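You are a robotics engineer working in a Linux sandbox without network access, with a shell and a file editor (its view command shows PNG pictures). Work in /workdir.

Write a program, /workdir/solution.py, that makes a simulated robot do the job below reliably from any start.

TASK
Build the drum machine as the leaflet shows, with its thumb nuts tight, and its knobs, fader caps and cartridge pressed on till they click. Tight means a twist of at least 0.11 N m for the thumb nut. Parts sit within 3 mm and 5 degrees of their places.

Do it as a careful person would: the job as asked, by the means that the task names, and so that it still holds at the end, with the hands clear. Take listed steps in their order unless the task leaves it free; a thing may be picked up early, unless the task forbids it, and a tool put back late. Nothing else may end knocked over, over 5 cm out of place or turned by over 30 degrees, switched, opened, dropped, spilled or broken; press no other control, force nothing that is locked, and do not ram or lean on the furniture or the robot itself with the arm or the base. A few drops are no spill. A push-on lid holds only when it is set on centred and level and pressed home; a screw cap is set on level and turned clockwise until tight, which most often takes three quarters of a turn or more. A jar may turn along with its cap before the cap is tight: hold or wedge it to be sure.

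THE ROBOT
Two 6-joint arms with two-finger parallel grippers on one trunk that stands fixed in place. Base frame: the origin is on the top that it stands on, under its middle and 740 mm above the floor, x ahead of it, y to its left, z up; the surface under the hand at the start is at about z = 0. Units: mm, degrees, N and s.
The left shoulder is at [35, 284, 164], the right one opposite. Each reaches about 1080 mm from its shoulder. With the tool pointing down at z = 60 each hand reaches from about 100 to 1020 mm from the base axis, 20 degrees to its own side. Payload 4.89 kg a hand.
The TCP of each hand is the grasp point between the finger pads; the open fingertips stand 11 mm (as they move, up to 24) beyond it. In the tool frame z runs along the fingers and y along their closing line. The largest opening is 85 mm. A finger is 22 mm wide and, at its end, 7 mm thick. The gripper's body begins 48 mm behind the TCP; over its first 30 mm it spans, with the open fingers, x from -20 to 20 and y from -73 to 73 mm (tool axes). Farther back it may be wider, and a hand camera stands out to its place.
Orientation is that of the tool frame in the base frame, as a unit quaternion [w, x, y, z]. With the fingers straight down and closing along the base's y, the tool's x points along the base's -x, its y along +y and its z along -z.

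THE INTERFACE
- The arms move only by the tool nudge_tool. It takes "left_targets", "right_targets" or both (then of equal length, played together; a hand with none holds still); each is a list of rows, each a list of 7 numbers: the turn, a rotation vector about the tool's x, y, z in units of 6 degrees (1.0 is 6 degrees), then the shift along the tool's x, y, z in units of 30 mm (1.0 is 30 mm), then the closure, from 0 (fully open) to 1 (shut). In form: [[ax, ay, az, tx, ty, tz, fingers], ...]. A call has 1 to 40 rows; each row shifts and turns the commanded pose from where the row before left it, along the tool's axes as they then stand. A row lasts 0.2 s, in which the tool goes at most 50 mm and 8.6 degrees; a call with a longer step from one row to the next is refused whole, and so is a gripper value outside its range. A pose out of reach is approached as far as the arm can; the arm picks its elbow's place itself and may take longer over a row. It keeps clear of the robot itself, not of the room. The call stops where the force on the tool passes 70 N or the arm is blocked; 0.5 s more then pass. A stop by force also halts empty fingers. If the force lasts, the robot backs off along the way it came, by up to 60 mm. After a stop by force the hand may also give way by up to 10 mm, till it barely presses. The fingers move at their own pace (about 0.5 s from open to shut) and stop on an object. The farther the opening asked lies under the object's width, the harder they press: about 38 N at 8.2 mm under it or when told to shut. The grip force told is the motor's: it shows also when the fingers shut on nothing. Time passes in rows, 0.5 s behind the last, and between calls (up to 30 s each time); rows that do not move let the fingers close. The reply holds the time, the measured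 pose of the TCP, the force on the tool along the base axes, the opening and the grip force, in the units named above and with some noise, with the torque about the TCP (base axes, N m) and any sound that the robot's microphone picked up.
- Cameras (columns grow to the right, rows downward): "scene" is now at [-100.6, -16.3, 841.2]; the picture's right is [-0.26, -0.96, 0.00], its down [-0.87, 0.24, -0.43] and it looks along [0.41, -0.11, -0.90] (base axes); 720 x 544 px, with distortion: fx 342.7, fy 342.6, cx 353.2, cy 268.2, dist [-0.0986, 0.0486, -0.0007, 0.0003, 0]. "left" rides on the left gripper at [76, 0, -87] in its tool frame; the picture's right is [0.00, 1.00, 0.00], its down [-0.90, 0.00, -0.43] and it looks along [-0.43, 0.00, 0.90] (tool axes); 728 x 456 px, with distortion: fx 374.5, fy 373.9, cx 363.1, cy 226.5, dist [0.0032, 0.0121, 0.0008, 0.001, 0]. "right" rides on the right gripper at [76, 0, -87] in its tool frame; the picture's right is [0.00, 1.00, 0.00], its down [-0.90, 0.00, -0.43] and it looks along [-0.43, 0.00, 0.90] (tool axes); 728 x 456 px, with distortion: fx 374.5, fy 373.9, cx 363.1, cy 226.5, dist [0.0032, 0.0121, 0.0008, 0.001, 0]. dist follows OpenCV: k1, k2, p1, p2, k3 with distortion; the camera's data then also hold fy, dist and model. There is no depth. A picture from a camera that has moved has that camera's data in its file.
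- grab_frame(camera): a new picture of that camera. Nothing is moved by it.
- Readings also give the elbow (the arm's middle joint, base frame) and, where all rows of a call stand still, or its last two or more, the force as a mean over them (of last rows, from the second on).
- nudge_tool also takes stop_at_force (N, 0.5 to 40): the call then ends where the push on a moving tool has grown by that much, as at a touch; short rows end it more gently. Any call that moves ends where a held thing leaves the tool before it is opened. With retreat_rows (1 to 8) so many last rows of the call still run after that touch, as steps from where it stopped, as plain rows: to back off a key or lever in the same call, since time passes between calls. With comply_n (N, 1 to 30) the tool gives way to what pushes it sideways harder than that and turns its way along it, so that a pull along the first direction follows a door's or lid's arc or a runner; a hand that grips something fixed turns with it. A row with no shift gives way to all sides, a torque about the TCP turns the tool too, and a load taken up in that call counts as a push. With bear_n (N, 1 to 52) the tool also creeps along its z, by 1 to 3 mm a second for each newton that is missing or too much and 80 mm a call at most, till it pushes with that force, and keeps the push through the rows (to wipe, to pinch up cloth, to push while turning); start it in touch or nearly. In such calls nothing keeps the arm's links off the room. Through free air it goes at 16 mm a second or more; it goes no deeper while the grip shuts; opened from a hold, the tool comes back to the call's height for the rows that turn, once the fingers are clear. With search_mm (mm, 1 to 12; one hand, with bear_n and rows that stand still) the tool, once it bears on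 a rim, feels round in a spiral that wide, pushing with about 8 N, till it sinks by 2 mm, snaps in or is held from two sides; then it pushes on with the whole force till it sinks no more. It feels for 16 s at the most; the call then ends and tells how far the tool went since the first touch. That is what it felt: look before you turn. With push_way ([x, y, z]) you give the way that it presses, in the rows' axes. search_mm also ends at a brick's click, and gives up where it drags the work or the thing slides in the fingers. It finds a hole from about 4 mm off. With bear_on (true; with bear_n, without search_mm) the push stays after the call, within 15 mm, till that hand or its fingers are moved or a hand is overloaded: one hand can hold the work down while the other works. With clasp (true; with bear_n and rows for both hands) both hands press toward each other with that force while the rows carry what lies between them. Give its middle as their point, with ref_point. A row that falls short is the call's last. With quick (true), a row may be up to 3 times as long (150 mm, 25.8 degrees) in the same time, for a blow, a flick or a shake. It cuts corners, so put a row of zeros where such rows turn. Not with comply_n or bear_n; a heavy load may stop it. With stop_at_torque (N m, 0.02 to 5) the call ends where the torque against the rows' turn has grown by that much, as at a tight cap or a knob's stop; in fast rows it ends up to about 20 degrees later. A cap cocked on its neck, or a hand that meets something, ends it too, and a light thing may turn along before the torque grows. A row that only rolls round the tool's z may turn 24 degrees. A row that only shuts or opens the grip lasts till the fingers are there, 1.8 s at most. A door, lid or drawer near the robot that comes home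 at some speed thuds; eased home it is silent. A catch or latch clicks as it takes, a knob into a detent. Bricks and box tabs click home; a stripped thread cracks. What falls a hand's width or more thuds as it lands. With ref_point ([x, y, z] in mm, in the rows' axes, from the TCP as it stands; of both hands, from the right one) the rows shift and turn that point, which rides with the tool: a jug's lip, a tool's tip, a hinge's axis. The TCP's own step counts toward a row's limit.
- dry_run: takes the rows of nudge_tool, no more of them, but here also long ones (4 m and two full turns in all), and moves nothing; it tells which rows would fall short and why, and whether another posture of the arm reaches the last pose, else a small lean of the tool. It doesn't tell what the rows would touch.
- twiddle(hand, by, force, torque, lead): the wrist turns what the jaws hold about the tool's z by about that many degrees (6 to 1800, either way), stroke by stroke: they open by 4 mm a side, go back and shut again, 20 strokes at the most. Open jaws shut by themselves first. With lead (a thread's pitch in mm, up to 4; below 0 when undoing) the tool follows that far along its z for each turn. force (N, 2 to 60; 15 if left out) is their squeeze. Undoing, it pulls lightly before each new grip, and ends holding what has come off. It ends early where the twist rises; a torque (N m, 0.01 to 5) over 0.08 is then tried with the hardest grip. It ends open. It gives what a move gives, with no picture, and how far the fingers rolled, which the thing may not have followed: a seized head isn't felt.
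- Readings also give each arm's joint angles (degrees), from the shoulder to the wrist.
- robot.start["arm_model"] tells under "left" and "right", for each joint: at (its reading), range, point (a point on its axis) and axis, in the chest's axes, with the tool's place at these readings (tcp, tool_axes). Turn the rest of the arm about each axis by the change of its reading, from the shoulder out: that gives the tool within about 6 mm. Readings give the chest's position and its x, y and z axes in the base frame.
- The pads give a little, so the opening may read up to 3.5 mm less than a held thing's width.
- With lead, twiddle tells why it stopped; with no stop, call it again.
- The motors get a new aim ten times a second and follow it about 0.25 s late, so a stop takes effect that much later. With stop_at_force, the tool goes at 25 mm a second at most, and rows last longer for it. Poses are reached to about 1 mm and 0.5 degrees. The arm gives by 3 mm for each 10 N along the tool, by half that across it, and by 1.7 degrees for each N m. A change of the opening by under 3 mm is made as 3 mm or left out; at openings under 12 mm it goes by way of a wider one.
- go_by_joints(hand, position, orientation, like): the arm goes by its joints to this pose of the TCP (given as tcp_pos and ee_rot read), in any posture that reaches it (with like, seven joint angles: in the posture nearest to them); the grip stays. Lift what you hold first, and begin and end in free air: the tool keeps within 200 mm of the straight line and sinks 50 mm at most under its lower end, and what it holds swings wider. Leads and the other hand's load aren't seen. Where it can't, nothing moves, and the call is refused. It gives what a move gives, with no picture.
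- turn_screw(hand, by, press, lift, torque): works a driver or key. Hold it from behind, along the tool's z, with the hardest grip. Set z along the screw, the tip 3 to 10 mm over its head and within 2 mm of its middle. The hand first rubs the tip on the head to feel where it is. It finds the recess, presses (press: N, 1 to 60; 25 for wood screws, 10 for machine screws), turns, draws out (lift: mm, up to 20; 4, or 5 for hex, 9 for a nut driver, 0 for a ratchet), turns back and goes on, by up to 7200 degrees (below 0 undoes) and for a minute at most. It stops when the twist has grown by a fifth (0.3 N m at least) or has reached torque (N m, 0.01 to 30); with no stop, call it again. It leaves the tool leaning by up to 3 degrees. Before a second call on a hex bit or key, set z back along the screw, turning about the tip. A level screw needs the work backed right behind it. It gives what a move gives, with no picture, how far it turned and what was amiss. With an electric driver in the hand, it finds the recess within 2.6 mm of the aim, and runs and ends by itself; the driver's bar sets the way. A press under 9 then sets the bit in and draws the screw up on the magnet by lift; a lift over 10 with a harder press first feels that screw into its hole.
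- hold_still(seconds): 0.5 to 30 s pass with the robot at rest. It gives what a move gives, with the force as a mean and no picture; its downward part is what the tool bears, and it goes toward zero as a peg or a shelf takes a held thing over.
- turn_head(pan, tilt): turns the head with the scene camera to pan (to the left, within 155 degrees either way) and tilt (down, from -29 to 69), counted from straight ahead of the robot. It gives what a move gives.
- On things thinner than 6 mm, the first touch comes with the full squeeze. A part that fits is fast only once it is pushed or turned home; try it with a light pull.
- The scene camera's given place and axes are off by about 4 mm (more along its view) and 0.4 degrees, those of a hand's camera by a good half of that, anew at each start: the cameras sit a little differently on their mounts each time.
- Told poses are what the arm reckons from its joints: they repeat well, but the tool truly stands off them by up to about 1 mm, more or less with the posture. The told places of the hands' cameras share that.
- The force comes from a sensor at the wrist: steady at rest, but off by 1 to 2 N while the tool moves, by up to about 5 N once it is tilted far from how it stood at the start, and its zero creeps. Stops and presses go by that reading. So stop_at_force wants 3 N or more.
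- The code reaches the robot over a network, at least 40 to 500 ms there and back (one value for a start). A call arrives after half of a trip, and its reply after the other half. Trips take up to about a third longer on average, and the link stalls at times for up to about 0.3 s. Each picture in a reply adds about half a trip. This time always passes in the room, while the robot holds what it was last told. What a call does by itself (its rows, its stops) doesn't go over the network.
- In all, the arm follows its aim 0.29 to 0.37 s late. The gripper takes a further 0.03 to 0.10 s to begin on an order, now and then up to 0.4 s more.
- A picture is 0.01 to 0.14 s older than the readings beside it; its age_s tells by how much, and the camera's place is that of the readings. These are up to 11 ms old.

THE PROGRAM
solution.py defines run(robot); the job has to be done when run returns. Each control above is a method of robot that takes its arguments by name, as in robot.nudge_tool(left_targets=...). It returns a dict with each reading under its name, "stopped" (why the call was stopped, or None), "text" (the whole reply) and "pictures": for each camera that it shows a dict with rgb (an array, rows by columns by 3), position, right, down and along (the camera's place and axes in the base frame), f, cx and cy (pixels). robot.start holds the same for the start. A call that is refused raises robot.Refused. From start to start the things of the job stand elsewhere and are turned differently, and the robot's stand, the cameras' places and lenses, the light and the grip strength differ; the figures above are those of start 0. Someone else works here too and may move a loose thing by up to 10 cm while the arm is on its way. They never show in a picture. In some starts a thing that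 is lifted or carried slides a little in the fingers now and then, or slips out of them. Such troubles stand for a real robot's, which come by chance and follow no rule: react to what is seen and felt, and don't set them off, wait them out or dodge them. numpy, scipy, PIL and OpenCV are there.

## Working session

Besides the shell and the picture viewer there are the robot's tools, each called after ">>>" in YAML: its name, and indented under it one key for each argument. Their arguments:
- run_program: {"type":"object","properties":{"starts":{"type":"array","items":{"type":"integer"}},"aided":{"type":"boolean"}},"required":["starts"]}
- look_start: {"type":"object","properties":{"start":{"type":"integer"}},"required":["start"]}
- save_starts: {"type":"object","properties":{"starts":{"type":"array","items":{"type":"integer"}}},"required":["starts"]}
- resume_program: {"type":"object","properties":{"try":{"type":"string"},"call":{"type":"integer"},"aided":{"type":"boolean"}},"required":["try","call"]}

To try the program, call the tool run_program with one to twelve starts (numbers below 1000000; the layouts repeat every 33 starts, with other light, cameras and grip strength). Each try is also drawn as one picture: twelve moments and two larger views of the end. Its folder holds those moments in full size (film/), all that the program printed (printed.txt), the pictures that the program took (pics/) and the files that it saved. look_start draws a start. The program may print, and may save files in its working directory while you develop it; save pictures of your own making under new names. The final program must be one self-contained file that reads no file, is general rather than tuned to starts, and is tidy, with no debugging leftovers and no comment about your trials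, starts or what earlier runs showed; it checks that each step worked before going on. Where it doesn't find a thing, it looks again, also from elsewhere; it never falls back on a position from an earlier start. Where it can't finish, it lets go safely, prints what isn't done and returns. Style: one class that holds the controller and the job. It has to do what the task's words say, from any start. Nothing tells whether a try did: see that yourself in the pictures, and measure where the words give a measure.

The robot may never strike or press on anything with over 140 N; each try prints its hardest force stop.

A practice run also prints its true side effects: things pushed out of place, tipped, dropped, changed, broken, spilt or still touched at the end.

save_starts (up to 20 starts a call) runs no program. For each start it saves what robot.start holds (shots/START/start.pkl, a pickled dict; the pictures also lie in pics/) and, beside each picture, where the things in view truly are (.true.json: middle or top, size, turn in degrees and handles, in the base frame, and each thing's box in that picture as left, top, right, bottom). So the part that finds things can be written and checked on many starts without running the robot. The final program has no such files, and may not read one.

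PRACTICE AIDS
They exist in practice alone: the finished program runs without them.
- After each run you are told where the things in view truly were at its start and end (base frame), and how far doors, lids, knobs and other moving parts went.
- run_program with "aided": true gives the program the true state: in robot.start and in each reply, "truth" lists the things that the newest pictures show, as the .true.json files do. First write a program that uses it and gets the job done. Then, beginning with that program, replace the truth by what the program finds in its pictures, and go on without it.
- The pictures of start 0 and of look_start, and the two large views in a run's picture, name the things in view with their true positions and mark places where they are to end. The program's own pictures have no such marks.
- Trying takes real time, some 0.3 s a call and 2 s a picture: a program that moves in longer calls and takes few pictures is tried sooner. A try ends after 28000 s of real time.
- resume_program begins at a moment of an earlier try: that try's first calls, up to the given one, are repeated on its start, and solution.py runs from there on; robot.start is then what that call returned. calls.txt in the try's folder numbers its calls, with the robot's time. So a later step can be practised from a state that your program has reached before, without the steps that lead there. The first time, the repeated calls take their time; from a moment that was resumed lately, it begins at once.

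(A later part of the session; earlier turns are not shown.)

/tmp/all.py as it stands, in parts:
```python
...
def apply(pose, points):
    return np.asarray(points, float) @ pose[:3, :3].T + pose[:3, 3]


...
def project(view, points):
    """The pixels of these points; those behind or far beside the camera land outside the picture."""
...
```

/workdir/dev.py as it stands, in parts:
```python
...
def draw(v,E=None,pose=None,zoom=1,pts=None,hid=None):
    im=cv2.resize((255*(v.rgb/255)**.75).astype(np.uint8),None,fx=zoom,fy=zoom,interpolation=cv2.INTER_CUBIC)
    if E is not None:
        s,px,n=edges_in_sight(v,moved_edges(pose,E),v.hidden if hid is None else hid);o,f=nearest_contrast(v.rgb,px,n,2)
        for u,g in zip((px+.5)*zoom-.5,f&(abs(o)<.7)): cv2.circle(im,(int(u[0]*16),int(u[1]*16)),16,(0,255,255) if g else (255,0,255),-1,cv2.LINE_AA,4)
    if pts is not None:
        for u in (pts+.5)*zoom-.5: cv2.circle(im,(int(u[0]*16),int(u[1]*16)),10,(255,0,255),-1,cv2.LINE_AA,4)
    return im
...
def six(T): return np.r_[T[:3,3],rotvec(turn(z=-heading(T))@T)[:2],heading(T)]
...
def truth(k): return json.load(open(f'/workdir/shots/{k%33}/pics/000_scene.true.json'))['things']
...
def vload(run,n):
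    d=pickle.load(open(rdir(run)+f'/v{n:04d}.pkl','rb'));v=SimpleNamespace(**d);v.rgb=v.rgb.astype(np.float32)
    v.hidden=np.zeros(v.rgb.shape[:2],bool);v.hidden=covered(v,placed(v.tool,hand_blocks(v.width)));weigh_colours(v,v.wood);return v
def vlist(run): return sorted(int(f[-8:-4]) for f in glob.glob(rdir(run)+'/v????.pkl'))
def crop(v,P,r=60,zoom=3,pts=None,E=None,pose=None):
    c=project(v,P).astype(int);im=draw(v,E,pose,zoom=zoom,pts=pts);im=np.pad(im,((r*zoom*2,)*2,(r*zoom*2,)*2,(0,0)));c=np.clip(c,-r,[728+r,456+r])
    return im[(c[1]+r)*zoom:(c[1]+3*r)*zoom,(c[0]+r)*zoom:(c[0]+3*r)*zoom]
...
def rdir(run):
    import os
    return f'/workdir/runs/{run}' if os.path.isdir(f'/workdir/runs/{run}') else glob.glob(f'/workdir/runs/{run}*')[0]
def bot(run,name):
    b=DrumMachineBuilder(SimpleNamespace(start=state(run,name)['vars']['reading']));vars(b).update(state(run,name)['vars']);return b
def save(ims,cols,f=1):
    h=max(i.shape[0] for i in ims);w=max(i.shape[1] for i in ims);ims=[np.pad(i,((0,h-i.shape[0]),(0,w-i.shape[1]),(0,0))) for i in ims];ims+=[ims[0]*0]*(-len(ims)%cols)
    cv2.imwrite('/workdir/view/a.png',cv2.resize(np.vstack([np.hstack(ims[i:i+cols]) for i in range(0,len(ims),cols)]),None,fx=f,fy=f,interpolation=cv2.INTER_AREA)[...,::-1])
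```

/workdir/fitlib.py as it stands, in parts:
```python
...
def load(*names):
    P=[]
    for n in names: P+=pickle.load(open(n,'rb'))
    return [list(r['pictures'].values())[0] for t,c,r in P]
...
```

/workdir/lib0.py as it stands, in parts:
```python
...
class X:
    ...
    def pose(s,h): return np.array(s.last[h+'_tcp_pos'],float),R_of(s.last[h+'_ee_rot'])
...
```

```bash
cd /workdir && ls runs | tail -20; awk '/^== 18/,0' runs/035_start30/log.txt | grep -v '^   \.' | cut -c1-200 | head -70
```

```text
032_start18
032_start19
032_start20
032_start21
033_start13
033_start22
033_start23
033_start24
033_start25
033_start26
033_start27
033_start28
034_start14
034_start25
034_start27
034_start9
035_start29
035_start3
035_start30
035_start31
== 18 fader cap #629 t=2141 cpu=62
 take #629 black cap right [ 310.8 -528.5    7.    90.    -0.    95. ] cost 7 RELAY [340.8 -18.7  21.1   0.   65.  -60. ] tool [   0.  -25. -175.]
  !DROP #641 black cap 0.0 [ 331.6 -526.9  140.     0.   -25.  -174.4]
  !LOST #641 0.0 [ 331.2 -527.3  140.6   -0.   -25.2 -174. ]
  !inspect #643-649 black cap [ 317.6 -527.7    9. ] (array([ 319.4, -528.3,    6.8]), 'tilt 78 low -2.0') []
  !pick_up #654 right True w 24.0 24 cost 6 lean 25 -> 53 goal tilt 0
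  !inspect #661-667 black cap [326.2  -3.3   9. ] (array([328.3,  -3.1,   8.8]), 'tilt 1 low -0.9') []
  !recover #667 True t=2251 cpu=70
 take #667 black cap left [328.4  -3.1   0.    0.    0.   -0.7] cost 5  tool [-0.  -0.  89.3]
  held #678 cap [-0.7 -0.   1.3] [ 0.  -0.7  0. ] 0.70 28 []
  insert #682 cap True [ 0.8 -0.6 -0.1] snap case [ 307.7 -299.9   -0.   -89.3]
  fast #687 cap True 0.0 snap
== 19 fader cap #688 t=2304 cpu=70
 take #688 black cap left [ 174.6 -361.7    7.    90.    -0.    -7.8] cost 76 RELAY [330.5  -0.8  28.6   0.  -25.  -60. ] tool [ -0.  -25.  -97.8]
  !take FAILED #696 36.0 seen True [ 174.2 -362.     7.    90.    -0.    -7.5]
 take #696 black cap left [ 174.2 -362.     7.    90.    -0.    -7.5] cost 78 RELAY [330.5  -0.8  28.6   0.   25.  120. ] tool [ 0.  25.  82.5]
  !take FAILED #704 36.0 seen True [ 174.3 -362.2    7.    90.    -0.    -7.9]
 take #704 black cap left [ 174.3 -362.2    7.    90.    -0.    -7.9] cost 146 RELAY [330.5  -0.8  28.6   0.  -25.  -60. ] tool [ -0.  -25.  -97.9]
  !take FAILED #712 36.0 seen True [ 174.4 -361.7    7.    90.     0.    -7.4]
 take #712 black cap left [ 174.4 -361.7    7.    90.     0.    -7.4] cost 147 RELAY [330.5  -0.8  28.6   0.   25.  120. ] tool [ 0.  25.  82.6]
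  !take FAILED #720 36.0 seen True [ 174.2 -361.8    7.    90.     0.    -7.6]
  !scout #724 right [ 250.  -352.3    0. ]
  !scout #726 right [ 250 -190  180]
  !scout #728 right [ 240 -120    0]
  !scout #731 left [300  60 -90]
  !scout #734 right [ 400 -270    0]
  !scout #736 right [ 330 -560  -90]
  !scout #738 right [ 430 -400  -30]
  !scout #740 right [ 330 -120   90]
  !scout #742 right [ 400 -560    0]
  !scout #745 left [240  20   0]
  !scout #748 right [ 300 -700  -90]
  !scout #751 right [440 -40   0]
  !scout #754 left [250 150 180]
  !scout #756 left [400 140   0]
  !scout #758 left [440 120  40]
  !scout #760 left [380 300   0]
  !inspect #763-770 black cap [ 170.3 -364.1    9. ] (array([ 173.5, -371.8,    6.3]), 'tilt 91 low -0.8') []
  !pick_up #777 left False w 36.0 24 cost 79 lean 25 -> 26 goal tilt 90
  !inspect #782-791 black cap [ 170.1 -364.2    9. ] (array([ 173.4, -371.7,    6.7]), 'tilt 90 low -0.6') []
  !recover #791 False t=2636 cpu=133
  !STOPPED no black cap was found that a hand can carry
== 20 cartridge #791 t=2636 cpu=133
 take #791 orange cartridge left [ 465.6 -362.3    0.     0.     0.    93.4] cost 0  tool [ 0.  -0.  93.4]
  !DROP #802 orange cartridge 1.0 [ 358.  -381.   140.    -0.1   -0.3   90.5]
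  !LOST #802 0.0 [ 358.2 -381.2  139.9   -0.1   -0.2   90.5]
  !inspect #806-812 orange cartridge [ 364.8 -385.    45. ] None []
  !case #825 False [ 305.6 -298.3   -0.9   -0.     0.   -89.2] [ 305.6 -298.3   -0.9   -0.     0.   -89.2]
  !case #828 False [ 305.6 -298.3   -0.9   -0.     0.   -89.2] [ 305.6 -298.3   -0.9   -0.     0.   -89.2]
  !case #840 False [ 308.6 -300.1    0.5    0.1    0.   -89.3] [ 308.6 -300.1    0.5    0.1    0.   -89.3]
  !case #843 False [ 308.6 -300.1    0.5    0.1    0.   -89.3] [ 308.6 -300.1    0.5    0.1    0.   -89.3]
  !case #845 False [ 308.6 -300.1    0.5    0.1    0.   -89.3] [ 308.6 -300.1    0.5    0.1    0.   -89.3]
  !case #847 False [ 308.6 -300.1    0.5    0.1    0.   -89.3] [ 308.6 -300.1    0.5    0.1    0.   -89.3]
  !case #849 False [ 308.6 -300.1    0.5    0.1    0.   -89.3] [ 308.6 -300.1    0.5    0.1    0.   -89.3]
  !recover #849 False t=2796 cpu=137
  !scout #852 right [440 -40   0]
  !scout #854 right [ 250. -381.    0.]
  !scout #856 right [ 430 -400  -30]
  !scout #858 right [ 400 -270    0]
  !scout #860 right [ 400 -560    0]
  !scout #862 right [ 240 -120    0]
  !scout #864 right [ 250 -190  180]
  !scout #867 right [ 330 -560  -90]
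  !scout #870 left [300  60 -90]
  !scout #873 right [ 330 -120   90]
  !scout #875 right [440 -40   0]
  !scout #878 left [240  20   0]
  !scout #881 right [ 300 -700  -90]
  !scout #884 left [400 140   0]
  !scout #886 left [250 150 180]
```

```bash
cd /workdir && awk '/^== 19/,/#722/' runs/035_start30/log.txt | cut -c1-220 | head -40; grep -n 'survey' runs/035_start30/log.txt | head; cat > s1.py <<'E'
from dev import *
import json
b=bot('035_start30','01')
for p in b.loose:
    if p.kind=='cap': print(six(p.pose))
print(six(b.case))
for t in truth(30): print(t['name'],t['centre'])
ims=[]
for n in vlist('035_start30'):
    if 688<=n<=697 or 763<=n<=771:
        v=vload('035_start30',n);ims.append(draw(v));print(n)
save(ims[:4],2,.9)
E
python3 s1.py
```

```text
== 19 fader cap #688 t=2304 cpu=70
 take #688 black cap left [ 174.6 -361.7    7.    90.    -0.    -7.8] cost 76 RELAY [330.5  -0.8  28.6   0.  -25.  -60. ] tool [ -0.  -25.  -97.8]
   .689 nudge l  [175.7, -352.4, 139.3] F [1.1, 2.0, 0.5] w 36.0  
   .690 look l
   .691 nudge l  [176.0, -352.5, 114.9] F [0.6, 2.1, 1.0] w 36.0  
   .692 nudge l {'stop_at_force': 7.0} [175.4, -351.9, 51.9] F [1.0, 1.9, 1.3] w 36.0  
   .693 nudge l {'stop_at_force': 7.0} [175.4, -351.9, 51.9] F [1.0, 1.8, 1.2] w 36.0  {' reach, approached as far as the arm can': "row 1 (row 1: the arm would meet the robot's body; short by 4.0 mm and 0.0 degrees)"}
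   .694 nudge l {'stop_at_force': 7.0} [175.4, -351.9, 51.9] F [0.7, 1.8, 1.1] w 36.0  {' reach, approached as far as the arm can': "row 1 (row 1: the arm would meet the robot's body; short by 4.0 mm and 0.0 degrees)"}
   .695 nudge l  [175.5, -351.9, 71.7] F [0.4, 2.0, -0.2] w 36.0  
   .696 nudge l  [175.5, -352.0, 139.5] F [0.8, 2.4, 0.2] w 36.0  
  !take FAILED #696 36.0 seen True [ 174.2 -362.     7.    90.    -0.    -7.5]
 take #696 black cap left [ 174.2 -362.     7.    90.    -0.    -7.5] cost 78 RELAY [330.5  -0.8  28.6   0.   25.  120. ] tool [ 0.  25.  82.5]
   .697 nudge l  [175.7, -352.1, 140.0] F [1.3, 2.3, 0.3] w 36.0  
   .698 look l
   .699 nudge l  [175.8, -352.0, 114.8] F [0.7, 2.0, 1.1] w 36.0  
   .700 nudge l {'stop_at_force': 7.0} [175.8, -352.1, 51.6] F [0.9, 2.5, 0.8] w 36.0  
   .701 nudge l {'stop_at_force': 7.0} [175.8, -352.1, 51.7] F [0.6, 2.6, 0.8] w 36.0  {' reach, approached as far as the arm can': "row 1 (row 1: the arm would meet the robot's body; short by 5.0 mm and 0.0 degrees)"}
   .702 nudge l {'stop_at_force': 7.0} [175.8, -352.1, 51.7] F [0.8, 2.5, 0.7] w 36.0  {' reach, approached as far as the arm can': "row 1 (row 1: the arm would meet the robot's body; short by 4.0 mm and 0.0 degrees)"}
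   .703 nudge l  [175.7, -352.7, 72.0] F [0.9, 2.1, 0.2] w 36.0  
   .704 nudge l  [175.7, -352.5, 139.7] F [0.6, 2.3, 0.1] w 36.0  
  !take FAILED #704 36.0 seen True [ 174.3 -362.2    7.    90.    -0.    -7.9]
 take #704 black cap left [ 174.3 -362.2    7.    90.    -0.    -7.9] cost 146 RELAY [330.5  -0.8  28.6   0.  -25.  -60. ] tool [ -0.  -25.  -97.9]
   .705 nudge l  [175.9, -352.4, 139.3] F [0.5, 2.1, 0.4] w 36.0  
   .706 look l
   .707 nudge l  [175.3, -352.5, 115.0] F [0.8, 2.0, 0.8] w 36.0  
   .708 nudge l {'stop_at_force': 7.0} [176.0, -351.8, 52.2] F [0.8, 1.6, 0.7] w 36.0  
   .709 nudge l {'stop_at_force': 7.0} [176.0, -351.8, 52.2] F [0.8, 1.8, 1.1] w 36.0  {' reach, approached as far as the arm can': "row 1 (row 1: the arm would meet the robot's body; short by 5.0 mm and 0.0 degrees)"}
   .710 nudge l {'stop_at_force': 7.0} [176.0, -351.6, 51.2] F [0.8, 2.2, 1.0] w 36.0  {' reach, approached as far as the arm can': "row 1 (row 1: the arm would meet the robot's body; short by 4.0 mm and 0.0 degrees)"}
   .711 nudge l  [175.7, -352.5, 71.5] F [0.5, 2.1, 0.1] w 36.0  
   .712 nudge l  [175.1, -351.9, 140.3] F [0.8, 1.9, 0.1] w 36.0  
  !take FAILED #712 36.0 seen True [ 174.4 -361.7    7.    90.     0.    -7.4]
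 take #712 black cap left [ 174.4 -361.7    7.    90.     0.    -7.4] cost 147 RELAY [330.5  -0.8  28.6   0.   25.  120. ] tool [ 0.  25.  82.6]
   .713 nudge l  [175.1, -351.9, 139.9] F [0.6, 2.0, 0.5] w 36.0  
   .714 look l
   .715 nudge l  [175.2, -352.1, 115.2] F [0.8, 1.9, 1.0] w 36.0  
   .716 nudge l {'stop_at_force': 7.0} [175.4, -352.2, 52.4] F [0.9, 2.0, 0.9] w 36.0  
   .717 nudge l {'stop_at_force': 7.0} [175.4, -352.2, 52.4] F [1.0, 2.0, 0.6] w 36.0  {' reach, approached as far as the arm can': "row 1 (row 1: the arm would meet the robot's body; short by 4.0 mm and 0.0 degrees)"}
   .718 nudge l {'stop_at_force': 7.0} [175.4, -352.2, 52.4] F [1.1, 2.0, 1.1] w 36.0  {' reach, approached as far as the arm can': "row 1 (row 1: the arm would meet the robot's body; short by 4.0 mm and 0.0 degrees)"}
   .719 nudge l  [175.3, -352.2, 72.1] F [0.7, 2.1, 0.2] w 36.0  
   .720 nudge l  [175.4, -352.1, 139.5] F [1.0, 2.5, 0.2] w 36.0  
1:== 0 survey #0 t=0 cpu=1
36: survey [ 312.6 -296.8    2.5   -0.4    0.3  -89.8] [ 377.2 -709.9    1.5   -0.     0.1  -34.5] {'pad': 8, 'nut': 4, 'knob': 4, 'cap': 2, 'cartridge': 1}
[ 310.8  -528.51    7.     90.     -0.     95.04]
[ 170.6  -362.85    7.     90.      0.     -7.31]
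[ 312.62 -296.79    2.47   -0.37    0.31  -89.78]
drum machine case [313.0, -300.0, 25.0]
red pad [333.0, -69.0, 15.0]
red pad [413.0, -78.0, 15.0]
yellow pad [27.0, -123.0, 15.0]
yellow pad [576.0, 82.0, 15.0]
green pad [456.0, -195.0, 15.0]
green pad [355.0, 10.0, 15.0]
blue pad [161.0, 138.0, 15.0]
top panel [378.0, -713.0, 18.0]
thumb nut [282.0, 60.0, 8.0]
thumb nut [149.0, -203.0, 8.0]
thumb nut [429.0, 11.0, 8.0]
thumb nut [377.0, 71.0, 8.0]
red knob [465.0, -134.0, 9.0]
yellow knob [167.0, -149.0, 9.0]
green knob [535.0, -54.0, 9.0]
690
763
766
768
770
```

View /workdir/view/a.png

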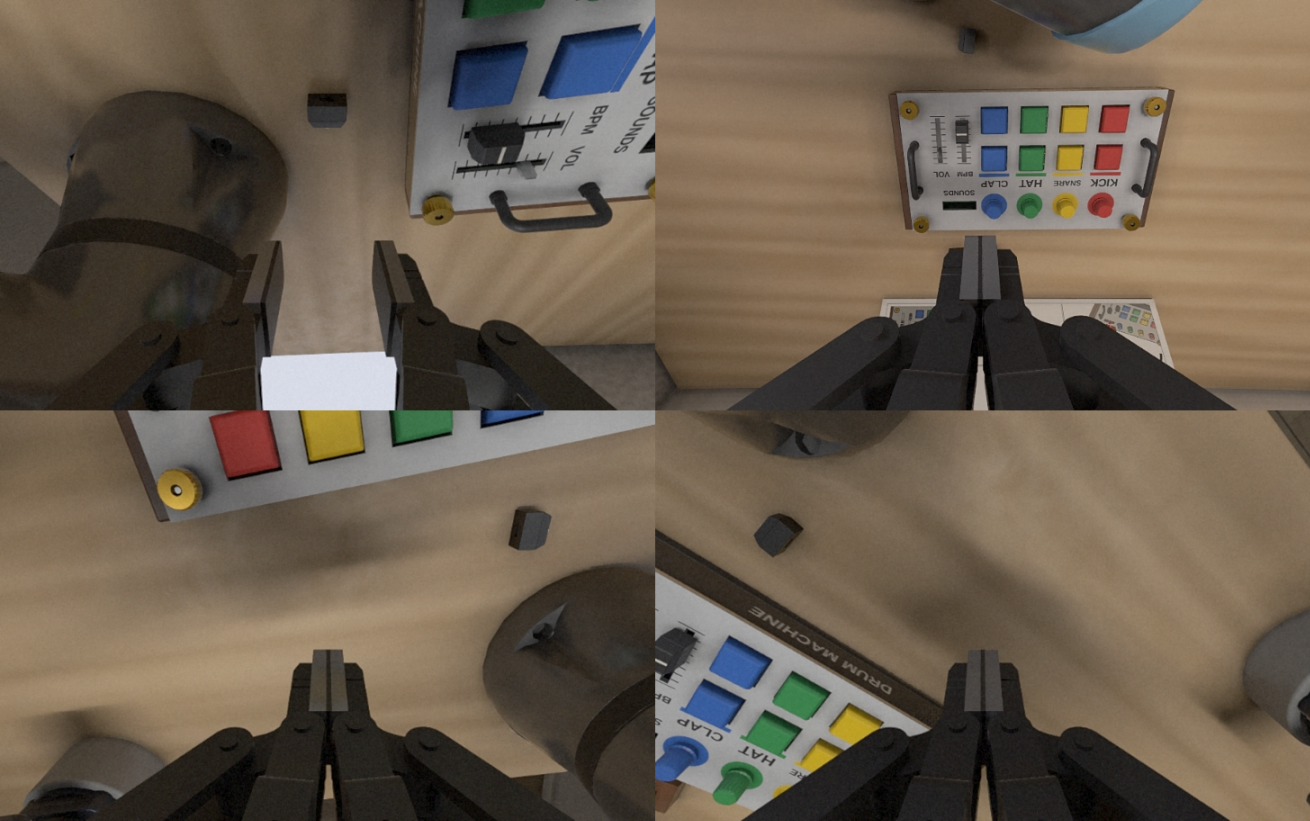

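```bash
cd /workdir && awk '/^== 20/,0' runs/035_start31/log.txt | grep -v '^   \.' | cut -c1-200 | grep -v scout | head -20;  awk '/^== 16/,/^== 18/' runs/035_start3/log.txt | grep -v '^   \.' | cut -c1-200 | grep -v 'scout'| head -40; cat > s1.py <<'E'
from dev import *
ims=[]
for run,a,b in (('035_start29',924,930),('035_start3',1102,1108),('035_start30',806,812)):
    for n in vlist(run):
        if a<n<=b:
            v=vload(run,n);ims.append(crop(v,apply(v.case,[84,50,45]),70,2));print(n)
save(ims,3,1)
E
python3 s1.py
```

```text
== 20 cartridge #933 t=2616 cpu=89
 take #933 orange cartridge right [ 475.1 -267.2    0.     0.     0.    85.5] cost 0  tool [-0.  -0.  85.5]
  !DROP #944 orange cartridge 0.0 [ 474.7 -264.8  140.    -0.    -0.    84.5]
  !LOST #944 0.0 [ 474.9 -265.3  139.9   -0.3   -0.    84.7]
  !inspect #946-952 orange cartridge [ 500.  -370.9    9. ] (array([ 504.1, -367. ,   11.9]), 'tilt 90 low -0.1') []
  !LOST #957 0.0 [ 501.5 -376.4   31.8  -20.3    0.   108.5]
  !pick_up #960 right False w 52.1 40 cost 39 lean 20 -> 70 goal tilt 20
  !inspect #962-968 orange cartridge [ 523.6 -362.5    9. ] None []
  !case #970 False [ 327.6 -193.2    0.3    0.     0.   -91.2] [ 327.6 -193.2    0.3    0.     0.   -91.2]
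  !case #978 False [ 327.1 -192.9    1.     0.1    0.   -91.2] [ 327.1 -192.9    1.     0.1    0.   -91.2]
  !case #994 False [ 327.1 -192.4    0.8    0.1    0.   -91. ] [ 327.1 -192.4    0.8    0.1    0.   -91. ]
  !case #999 False [ 327.6 -193.2    0.4    0.     0.   -91.1] [ 327.6 -193.2    0.4    0.     0.   -91.1]
  !case #1003 False [ 328.1 -192.6   -0.3    0.    -0.   -91.1] [ 328.1 -192.6   -0.3    0.    -0.   -91.1]
  !recover #1003 False t=2790 cpu=96
  !inspect #1048-1054 orange cartridge [ 524.8 -360.8    9. ] None []
  !case #1060 False [ 327.4 -192.8    0.8    0.1   -0.   -91.2] [ 327.4 -192.8    0.8    0.1   -0.   -91.2]
  !case #1082 False [ 327.9 -193.3    0.1    0.    -0.   -91. ] [ 327.9 -193.3    0.1    0.    -0.   -91. ]
  !case #1085 False [ 327.9 -193.3    0.1    0.    -0.   -91. ] [ 327.9 -193.3    0.1    0.    -0.   -91. ]
  !case #1089 False [ 327.9 -192.8   -0.1   -0.     0.   -91.1] [ 327.9 -192.8   -0.1   -0.     0.   -91.1]
  !case #1092 False [ 327.9 -192.8   -0.1   -0.     0.   -91.1] [ 327.9 -192.8   -0.1   -0.     0.   -91.1]
== 16 green knob #682 t=2024 cpu=57
 take #682 green knob right [437.2 178.7   0.    0.    0.    0.9] cost 0  tool [  0.   -0.  -69.1]
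  !DROP #693 green knob 1.0 [359.9 -96.7 140.   -0.   -0.  -79.2]
  !LOST #693 0.0 [359.4 -96.9 140.1  -0.1   0.2 -79.1]
  !inspect #703-709 green knob [ 359.9 -184.8   45. ] None []
  !inspect #722-729 green knob [ 360.7 -167.7   45. ] None []
  !case #734 False [311.6 -99.8   0.6   0.   -0.  -89.5] [311.6 -99.8   0.6   0.   -0.  -89.5]
  !case #737 False [311.6 -99.8   0.6   0.   -0.  -89.5] [311.6 -99.8   0.6   0.   -0.  -89.5]
  !case #743 False [311.3 -99.6   0.2   0.   -0.  -89.6] [311.3 -99.6   0.2   0.   -0.  -89.6]
  !case #745 False [311.3 -99.6   0.2   0.   -0.  -89.6] [311.3 -99.6   0.2   0.   -0.  -89.6]
  !case #747 False [311.3 -99.6   0.2   0.   -0.  -89.6] [311.3 -99.6   0.2   0.   -0.  -89.6]
  !recover #747 False t=2174 cpu=62
  !inspect #799-805 green knob [ 359.5 -184.7   45. ] None []
  !inspect #818-825 green knob [ 360.7 -167.7   45. ] None []
  !case #830 False [311.8 -99.8   0.6   0.   -0.  -89.5] [311.8 -99.8   0.6   0.   -0.  -89.5]
  !case #833 False [311.8 -99.8   0.6   0.   -0.  -89.5] [311.8 -99.8   0.6   0.   -0.  -89.5]
  !case #839 False [311.2 -99.6  -0.1   0.   -0.  -89.6] [311.2 -99.6  -0.1   0.   -0.  -89.6]
  !case #841 False [311.2 -99.6  -0.1   0.   -0.  -89.6] [311.2 -99.6  -0.1   0.   -0.  -89.6]
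  !case #843 False [311.2 -99.6  -0.1   0.   -0.  -89.6] [311.2 -99.6  -0.1   0.   -0.  -89.6]
  !recover #843 False t=2401 cpu=70
  !STOPPED no green knob was found that a hand can carry
== 17 blue knob #843 t=2401 cpu=70
 take #845 blue knob right [405.5  -3.8   0.    0.    0.    0.1] cost 146  tool [  -0.   -36.  -169.9]
  !take FAILED #847 32.0 seen False [405.5  -3.8   0.    0.    0.    0.1]
  !inspect #891-897 blue knob [410.6  -3.2   9. ] None []
  !case #917 False [ 311.4 -100.1    0.3    0.     0.1  -89.4] [ 311.4 -100.1    0.3    0.     0.1  -89.4]
  !case #930 False [ 308.6 -100.7   -0.2   -0.    -0.   -89.1] [ 308.6 -100.7   -0.2   -0.    -0.   -89.1]
  !case #932 False [ 308.6 -100.7   -0.2   -0.    -0.   -89.1] [ 308.6 -100.7   -0.2   -0.    -0.   -89.1]
  !case #934 False [ 308.6 -100.7   -0.2   -0.    -0.   -89.1] [ 308.6 -100.7   -0.2   -0.    -0.   -89.1]
  !case #936 False [ 308.6 -100.7   -0.2   -0.    -0.   -89.1] [ 308.6 -100.7   -0.2   -0.    -0.   -89.1]
  !recover #936 False t=2636 cpu=91
  !STOPPED no blue knob was found that a hand can carry
== 18 fader cap #936 t=2636 cpu=91
926
928
930
1104
1106
1108
808
810
812
```

View /workdir/view/a.png

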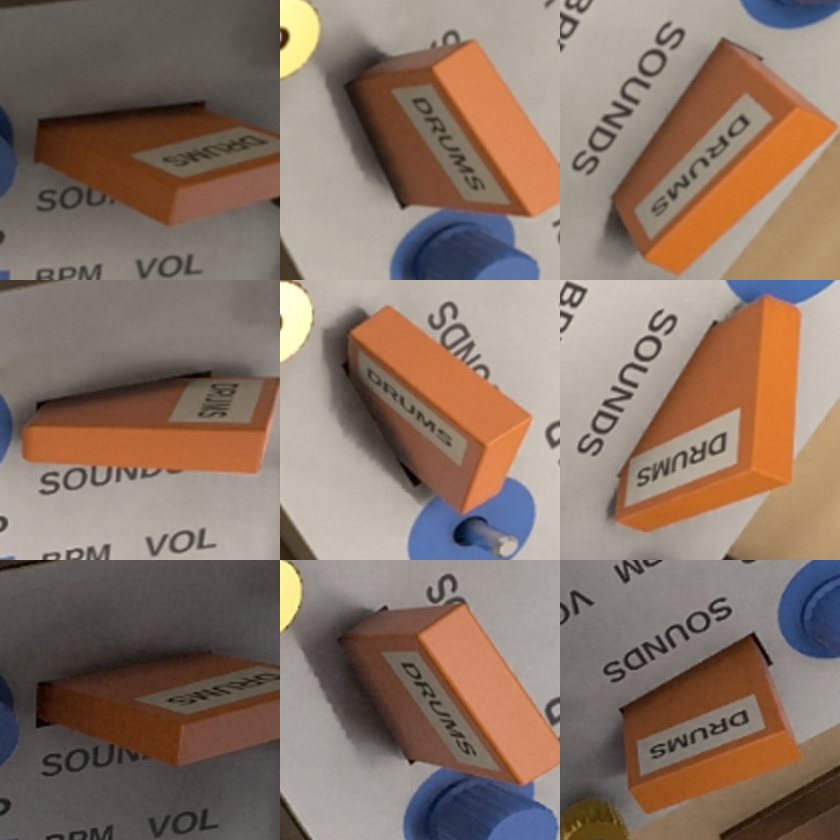

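```bash
cd /workdir && cat > s1.py <<'E'
from dev import *
ims=[]
L=vlist('035_start3');print([n for n in L if 690<n<750],[n for n in L if 843<n<900])
n=[n for n in L if 693<n][0];v=vload('035_start3',n);ims.append(draw(v));print([(t['name'],t['centre'],t['tilt']) for t in v.truth if 'knob' in t['name']])
for n in L:
    if 693<n<940:
        v=vload('035_start3',n);k=[(t['name'],t['centre'],t['tilt']) for t in v.truth if t['name'] in('green knob','blue knob')]
        if n<712 or 843<n<850 or 890<n<899: print(n,k)
for n in L:
    if 843<n<848 or 891<n<=893: ims.append(draw(vload('035_start3',n)))
for n in vlist('035_start31'):
    if 946<n<=950 or 962<n<=968:
        v=vload('035_start31',n);ims.append(cv2.resize(crop(v,[510,-365,10],100,2),(456,456)))
print(len(ims))
save(ims[:4],2,.9)
E
python3 s1.py; grep -A12 '^== 17' runs/035_start3/log.txt | cut -c1-200
```

```text
[695, 697, 700, 703, 705, 707, 709, 712, 715, 717, 719, 722, 725, 727, 729, 732, 734, 737, 740, 743, 745, 747, 749] [845, 847, 849, 851, 854, 857, 860, 863, 865, 868, 870, 873, 876, 878, 881, 883, 885, 887, 889, 891, 893, 895, 897]
[('red knob', [359.0, -8.0, 47.0], 0), ('yellow knob', [359.0, -52.0, 47.0], 0)]
695 []
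697 []
700 []
703 []
705 []
707 []
709 []
845 []
847 []
849 []
891 []
893 []
895 []
897 []
9
== 17 blue knob #843 t=2401 cpu=70
   .844 nudge r  [440.9, -39.5, 331.6] F [-1.3, 0.9, 1.2] w 0.0  
   .845 look r
  !scout #845 right [440 -40   0]
 take #845 blue knob right [405.5  -3.8   0.    0.    0.    0.1] cost 146  tool [  -0.   -36.  -169.9]
   .846 nudge r  [420.0, -1.6, 140.7] F [-0.2, 1.3, -0.4] w 32.0  
   .847 look r
  !take FAILED #847 32.0 seen False [405.5  -3.8   0.    0.    0.    0.1]
   .848 nudge r  [296.1, -4.1, 330.3] F [-1.0, 0.8, 0.8] w 0.0  
   .849 look r
  !scout #849 right [295.5  -3.8   0. ]
   .850 nudge r  [309.7, -1.1, 330.4] F [-1.2, 0.6, 0.8] w 0.0  
   .851 look r
```

View /workdir/view/a.png

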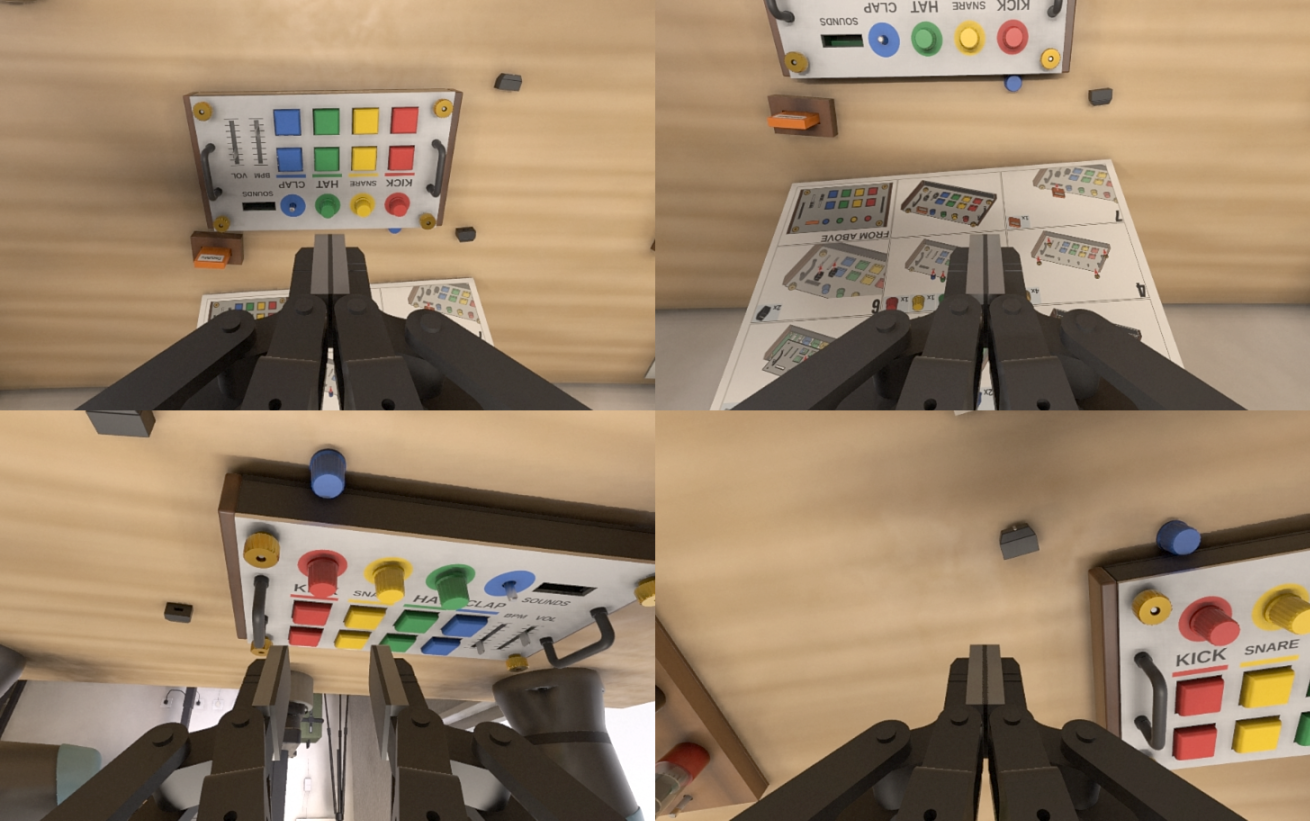

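```bash
cd /workdir && cat > s1.py <<'E'
from dev import *
print([(t['name'],t['centre']) for t in truth(3) if 'knob' in t['name'] or 'case' in t['name']])
last=None
for n in vlist('035_start3'):
    v=vload('035_start3',n) if 0 else SimpleNamespace(**pickle.load(open(rdir('035_start3')+f'/v{n:04d}.pkl','rb')))
    k=[p for p in v.loose if p.kind=='knob' and p.colour=='blue']
    s=(tuple(np.round(k[0].pose[:2,3]/4)*4) if k else None, v.case is not None and tuple(np.round(v.case[:2,3]/6)*6))
    if s!=last: print(n,s,[(t['name'],t['centre']) for t in v.truth if 'blue knob' in t['name'] or 'case' in t['name']])
    last=s
E
python3 s1.py | head -40; grep -n '!case #[0-9]* True' runs/035_start3/log.txt | head
```

```text
[('drum machine case', [313.0, -100.0, 25.0]), ('red knob', [474.0, 111.0, 9.0]), ('yellow knob', [180.0, -76.0, 9.0])]
5 (None, False) [('drum machine case', [313.0, -100.0, 25.0])]
7 ((np.float64(464.0), np.float64(12.0)), (np.float64(312.0), np.float64(-102.0))) [('drum machine case', [313.0, -100.0, 25.0])]
19 ((np.float64(464.0), np.float64(12.0)), (np.float64(318.0), np.float64(-102.0))) [('drum machine case', [313.0, -100.0, 25.0])]
21 ((np.float64(468.0), np.float64(12.0)), (np.float64(312.0), np.float64(-96.0))) [('drum machine case', [313.0, -100.0, 25.0])]
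23 ((np.float64(468.0), np.float64(12.0)), (np.float64(312.0), np.float64(-102.0))) [('drum machine case', [313.0, -100.0, 25.0])]
26 ((np.float64(464.0), np.float64(8.0)), (np.float64(312.0), np.float64(-102.0))) [('drum machine case', [313.0, -100.0, 25.0])]
30 ((np.float64(460.0), np.float64(8.0)), (np.float64(312.0), np.float64(-102.0))) [('drum machine case', [313.0, -100.0, 25.0])]
32 ((np.float64(460.0), np.float64(8.0)), (np.float64(312.0), np.float64(-96.0))) [('drum machine case', [313.0, -100.0, 25.0])]
34 ((np.float64(464.0), np.float64(12.0)), (np.float64(312.0), np.float64(-102.0))) [('drum machine case', [313.0, -100.0, 25.0])]
257 ((np.float64(464.0), np.float64(12.0)), (np.float64(312.0), np.float64(-96.0))) [('drum machine case', [313.0, -100.0, 25.0])]
280 ((np.float64(464.0), np.float64(12.0)), (np.float64(312.0), np.float64(-102.0))) [('drum machine case', [313.0, -100.0, 25.0])]
384 ((np.float64(468.0), np.float64(12.0)), (np.float64(312.0), np.float64(-102.0))) [('drum machine case', [313.0, -100.0, 25.0])]
496 ((np.float64(468.0), np.float64(12.0)), (np.float64(312.0), np.float64(-96.0))) [('drum machine case', [311.0, -99.0, 25.0])]
557 ((np.float64(468.0), np.float64(12.0)), (np.float64(312.0), np.float64(-102.0))) [('drum machine case', [310.0, -100.0, 25.0])]
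582 (None, (np.float64(312.0), np.float64(-102.0))) [('drum machine case', [310.0, -100.0, 25.0])]
657 (None, (np.float64(306.0), np.float64(-102.0))) [('drum machine case', [310.0, -100.0, 25.0])]
684 (None, (np.float64(312.0), np.float64(-102.0))) [('drum machine case', [310.0, -100.0, 25.0])]
700 (None, (np.float64(306.0), np.float64(-102.0))) [('drum machine case', [310.0, -100.0, 25.0])]
703 (None, (np.float64(312.0), np.float64(-102.0))) [('drum machine case', [310.0, -100.0, 25.0])]
719 (None, (np.float64(306.0), np.float64(-102.0))) [('drum machine case', [310.0, -100.0, 25.0])]
725 (None, (np.float64(312.0), np.float64(-102.0))) [('drum machine case', [310.0, -100.0, 25.0])]
751 ((np.float64(404.0), np.float64(-4.0)), (np.float64(312.0), np.float64(-102.0))) [('drum machine case', [310.0, -100.0, 25.0])]
774 ((np.float64(408.0), np.float64(-4.0)), (np.float64(312.0), np.float64(-102.0))) [('drum machine case', [310.0, -100.0, 25.0])]
815 ((np.float64(408.0), np.float64(-4.0)), (np.float64(306.0), np.float64(-102.0))) [('drum machine case', [310.0, -100.0, 25.0])]
821 ((np.float64(408.0), np.float64(-4.0)), (np.float64(312.0), np.float64(-102.0))) [('drum machine case', [310.0, -100.0, 25.0])]
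847 ((np.float64(404.0), np.float64(-4.0)), (np.float64(312.0), np.float64(-102.0))) [('drum machine case', [310.0, -100.0, 25.0])]
870 ((np.float64(408.0), np.float64(-4.0)), (np.float64(312.0), np.float64(-102.0))) [('drum machine case', [310.0, -100.0, 25.0])]
876 ((np.float64(404.0), np.float64(-4.0)), (np.float64(312.0), np.float64(-102.0))) [('drum machine case', [310.0, -100.0, 25.0])]
881 ((np.float64(408.0), np.float64(-4.0)), (np.float64(312.0), np.float64(-102.0))) [('drum machine case', [310.0, -100.0, 25.0])]
891 (None, (np.float64(312.0), np.float64(-102.0))) [('drum machine case', [310.0, -100.0, 25.0])]
915 (None, (np.float64(306.0), np.float64(-102.0))) [('drum machine case', [310.0, -100.0, 25.0])]
917 (None, (np.float64(312.0), np.float64(-102.0))) [('drum machine case', [310.0, -100.0, 25.0])]
923 (None, (np.float64(306.0), np.float64(-102.0))) [('drum machine case', [310.0, -100.0, 25.0])]
925 (None, (np.float64(312.0), np.float64(-102.0))) [('drum machine case', [310.0, -100.0, 25.0])]
930 (None, (np.float64(306.0), np.float64(-102.0))) [('drum machine case', [310.0, -100.0, 25.0])]
940 ((np.float64(404.0), np.float64(-4.0)), (np.float64(312.0), np.float64(-102.0))) [('drum machine case', [310.0, -100.0, 25.0])]
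1029 ((np.float64(404.0), np.float64(-4.0)), (np.float64(306.0), np.float64(-102.0))) [('drum machine case', [310.0, -101.0, 25.0])]
1047 ((np.float64(404.0), np.float64(-4.0)), (np.float64(312.0), np.float64(-102.0))) [('drum machine case', [310.0, -101.0, 25.0])]
1091 ((np.float64(404.0), np.float64(-4.0)), (np.float64(306.0), np.float64(-102.0))) [('drum machine case', [310.0, -101.0, 25.0])]
```

```bash
cd /workdir && awk '/\.(38[0-9]|39[0-9]) /,/#590/' runs/035_start3/log.txt | grep -v '^   \.' | cut -c1-200 | head -50; cat > s1.py <<'E'
from dev import *
ims=[]
for n in vlist('035_start3'):
    if 380<n<590:
        v=vload('035_start3',n);p=project(v,[440,5,10])
        if 0<p[0]<728 and 0<p[1]<456 and not v.hidden[int(p[1]),int(p[0])]:
            im=crop(v,[440,5,10],100,1).copy();cv2.putText(im,str(n),(5,20),0,.7,(255,0,255),2);ims.append(im)
save(ims[:24],6,1)
E
python3 s1.py
```

```text
  held #384 pad [ 0.6 -0.  -0.8] [ 0.   0.5 -0. ] 0.77 55 [(array([ 0.5, -0.5, -1.4]), 1)]
  insert #390 pad True [-0.  -0.1  1.2]  case [311.9 -99.7   0.1 -89.5]
  fast #395 pad True -1.3 
== 9 panel #396 t=873 cpu=30
 panel #396 left [ 267.5 -470.5   -1.6   -0.    -0.1 -104.8] cost 0 [-131.8  -22.    27.8   -4.3   -0.1   88.5]
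  panel in hand #415 (array([-132.3,  -22.5,   27.8,   -4. ,   -0. ,   88.9]), array([370.7, -46.3,  84.5,  -0.1,  -0.1, -15.1])) [([267.0, -470.0, 103.0], -105.0, 0)]
  panel in hand #417 (array([-132.3,  -22.5,   27.6,   -4.1,   -0.1,   88.7]), array([264.1, -34.1,  84. ,   0.1,   0.3,  -7.6])) [([279.0, -364.0, 102.0], -98.0, 0)]
  panel in hand #419 (array([-132.4,  -22.4,   27.4,   -4.2,   -0.1,   88.5]), array([131.8, -18.1,  83.7,   0. ,   0.4,   0.4])) [([295.0, -232.0, 102.0], -90.0, 0)]
  panel in hand #421 (array([-132.3,  -22.1,   27. ,   -4.4,   -0.1,   88.2]), array([-0. , -0.7, 84.2, -0.2,  0.3,  0.2])) [([312.0, -100.0, 102.0], -90.0, 0)]
  panel in hand #423 (array([-132.4,  -22.5,   27.4,   -4.3,   -0.1,   88.3]), array([ 0.2,  0.7, 84.4, -0.1, -0.1,  0.1])) [([313.0, -100.0, 102.0], -90.0, 0)]
  panel in hand #426 (array([-132.3,  -22.4,   27.5,   -4.3,   -0.1,   88. ]), array([ 0.3,  0.2, 34.1,  0.1,  0. ,  0.3])) [([313.0, -100.0, 52.0], -90.0, 0)]
  lay_panel #429 True [ 0.4  0.4 34.   0.   0.1  0.3]
== 10 thumb nut #429 t=939 cpu=40
 take #429 yellow nut left [154.7 135.3   0.    0.    0.   -0.3] cost 0  tool [-0.  -0.  29.7]
  held #437 nut [0.2 0.  1.1] [-0.  0. -0.] 0.88 44 [(array([-1.4, -0.3,  0.4]), 0)]
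  insert #443 nut True [0.1 0.6 4.1]  case [ 314.5 -100.5    0.   -89.6]
  fast #454 nut True -0.4 
== 11 thumb nut #455 t=1116 cpu=41
 take #455 yellow nut left [492.  -52.7   0.    0.    0.    0. ] cost 0  tool [ -0.  -0. 130.]
  held #463 nut [-0.   0.   0.4] [-0.   0.1 -0. ] 1.00 48 [(array([ 0.6, -0. ,  0.1]), 1)]
  insert #471 nut True [-1.2  1.1  4. ]  case [ 312.3 -100.2    0.1  -89.1]
  fast #483 nut True -0.5 
== 12 thumb nut #484 t=1311 cpu=42
 take #484 yellow nut left [576.2 230.9   0.    0.    0.    0.5] cost 0  tool [  0.   -0.  -49.5]
  !#490 nudge l  [578.0, 230.9, 122.2] F [-0.3, -1.6, -0.6] w 0.0 stopped in row 6 (left hand): the held thing left the tool; the commanded pose is now the measured one 
  !LOST #490 0.0 [578.  230.9 122.2  -0.   -0.  -49.4]
  !inspect #492-500 yellow nut [355.1  31.7  45. ] None []
  !case #503 False [313.3 -99.   -0.3   0.    0.1 -89.3] [313.3 -99.   -0.3   0.    0.1 -89.3]
  !inspect #505-512 yellow nut [571.1 224.5   9. ] (array([571.2, 223.7,   9.3]), 'tilt 93 low -0.4') [([571.0, 223.0, 10.0], 90)]
  !pick_up #517 right True w 19.5 19 cost 9 lean 25 -> 59 goal tilt 10
  !inspect #525-532 yellow nut [288.9 200.7   9. ] (array([287.4, 200. ,   5.9]), 'tilt 5 low -1.2') [([288.0, 200.0, 8.0], 0)]
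  !recover #532 True t=1434 cpu=48
 take #532 yellow nut right [218.3 174.2   0.    0.    0.    0.4] cost 0  tool [   0.    -0.  -149.6]
  held #541 nut [-0.1 -0.1  1.4] [ 0.  -0.1 -0. ] 0.94 45 [(array([ 0.6,  0.4, -0.3]), 0)]
  insert #545 nut True [-0.8 -0.2  4.6]  case [310.5 -99.9   0.4 -89.1]
  fast #554 nut True -1.5 
== 13 thumb nut #555 t=1619 cpu=49
 take #555 yellow nut right [287.  200.5   0.    0.    0.  -13.8] cost 3  tool [ -0.   -0.  176.2]
  held #563 nut [ 0.4 -0.   1. ] [0.  0.2 0. ] 0.94 45 [(array([ 0.4,  0.7, -0.1]), 0)]
  insert #569 nut True [-0.1  0.1  5.3]  case [ 311.  -100.    -0.5  -89.6]
  fast #577 nut True -0.6 
== 14 red knob #578 t=1797 cpu=50
 take #578 red knob right [474.5 112.3   0.    0.    0.   -0.3] cost 0  tool [ -0.   -0.  149.7]
  !take FAILED #580 32.0 seen True [477.2 127.3   0.    0.    0.   -0.3]
 take #580 red knob right [477.2 127.3   0.    0.    0.   -0.3] cost 0  tool [ -0.   -0.  149.7]
  !DROP #591 red knob 1.0 [360.9  -7.9 140.    0.3   0.1 140.5]
  !LOST #591 0.0 [361.2  -7.7 140.3   0.3   0.2 140.2]
  !inspect #593-599 red knob [329.8   0.8  45. ] (array([332.8,   0.5,  42.8]), 'tilt 2 low 35.8') [([333.0, 1.0, 46.0], 0)]
  !pick_up #605 right True w 18.9 20 cost 8 lean 2 -> 0 goal tilt 0
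  !inspect #612-618 red knob [459.6   1.    9. ] (array([460.2,   1.1,   6.2]), 'tilt 2 low -0.9') [([461.0, 1.0, 9.0], 0)]
```

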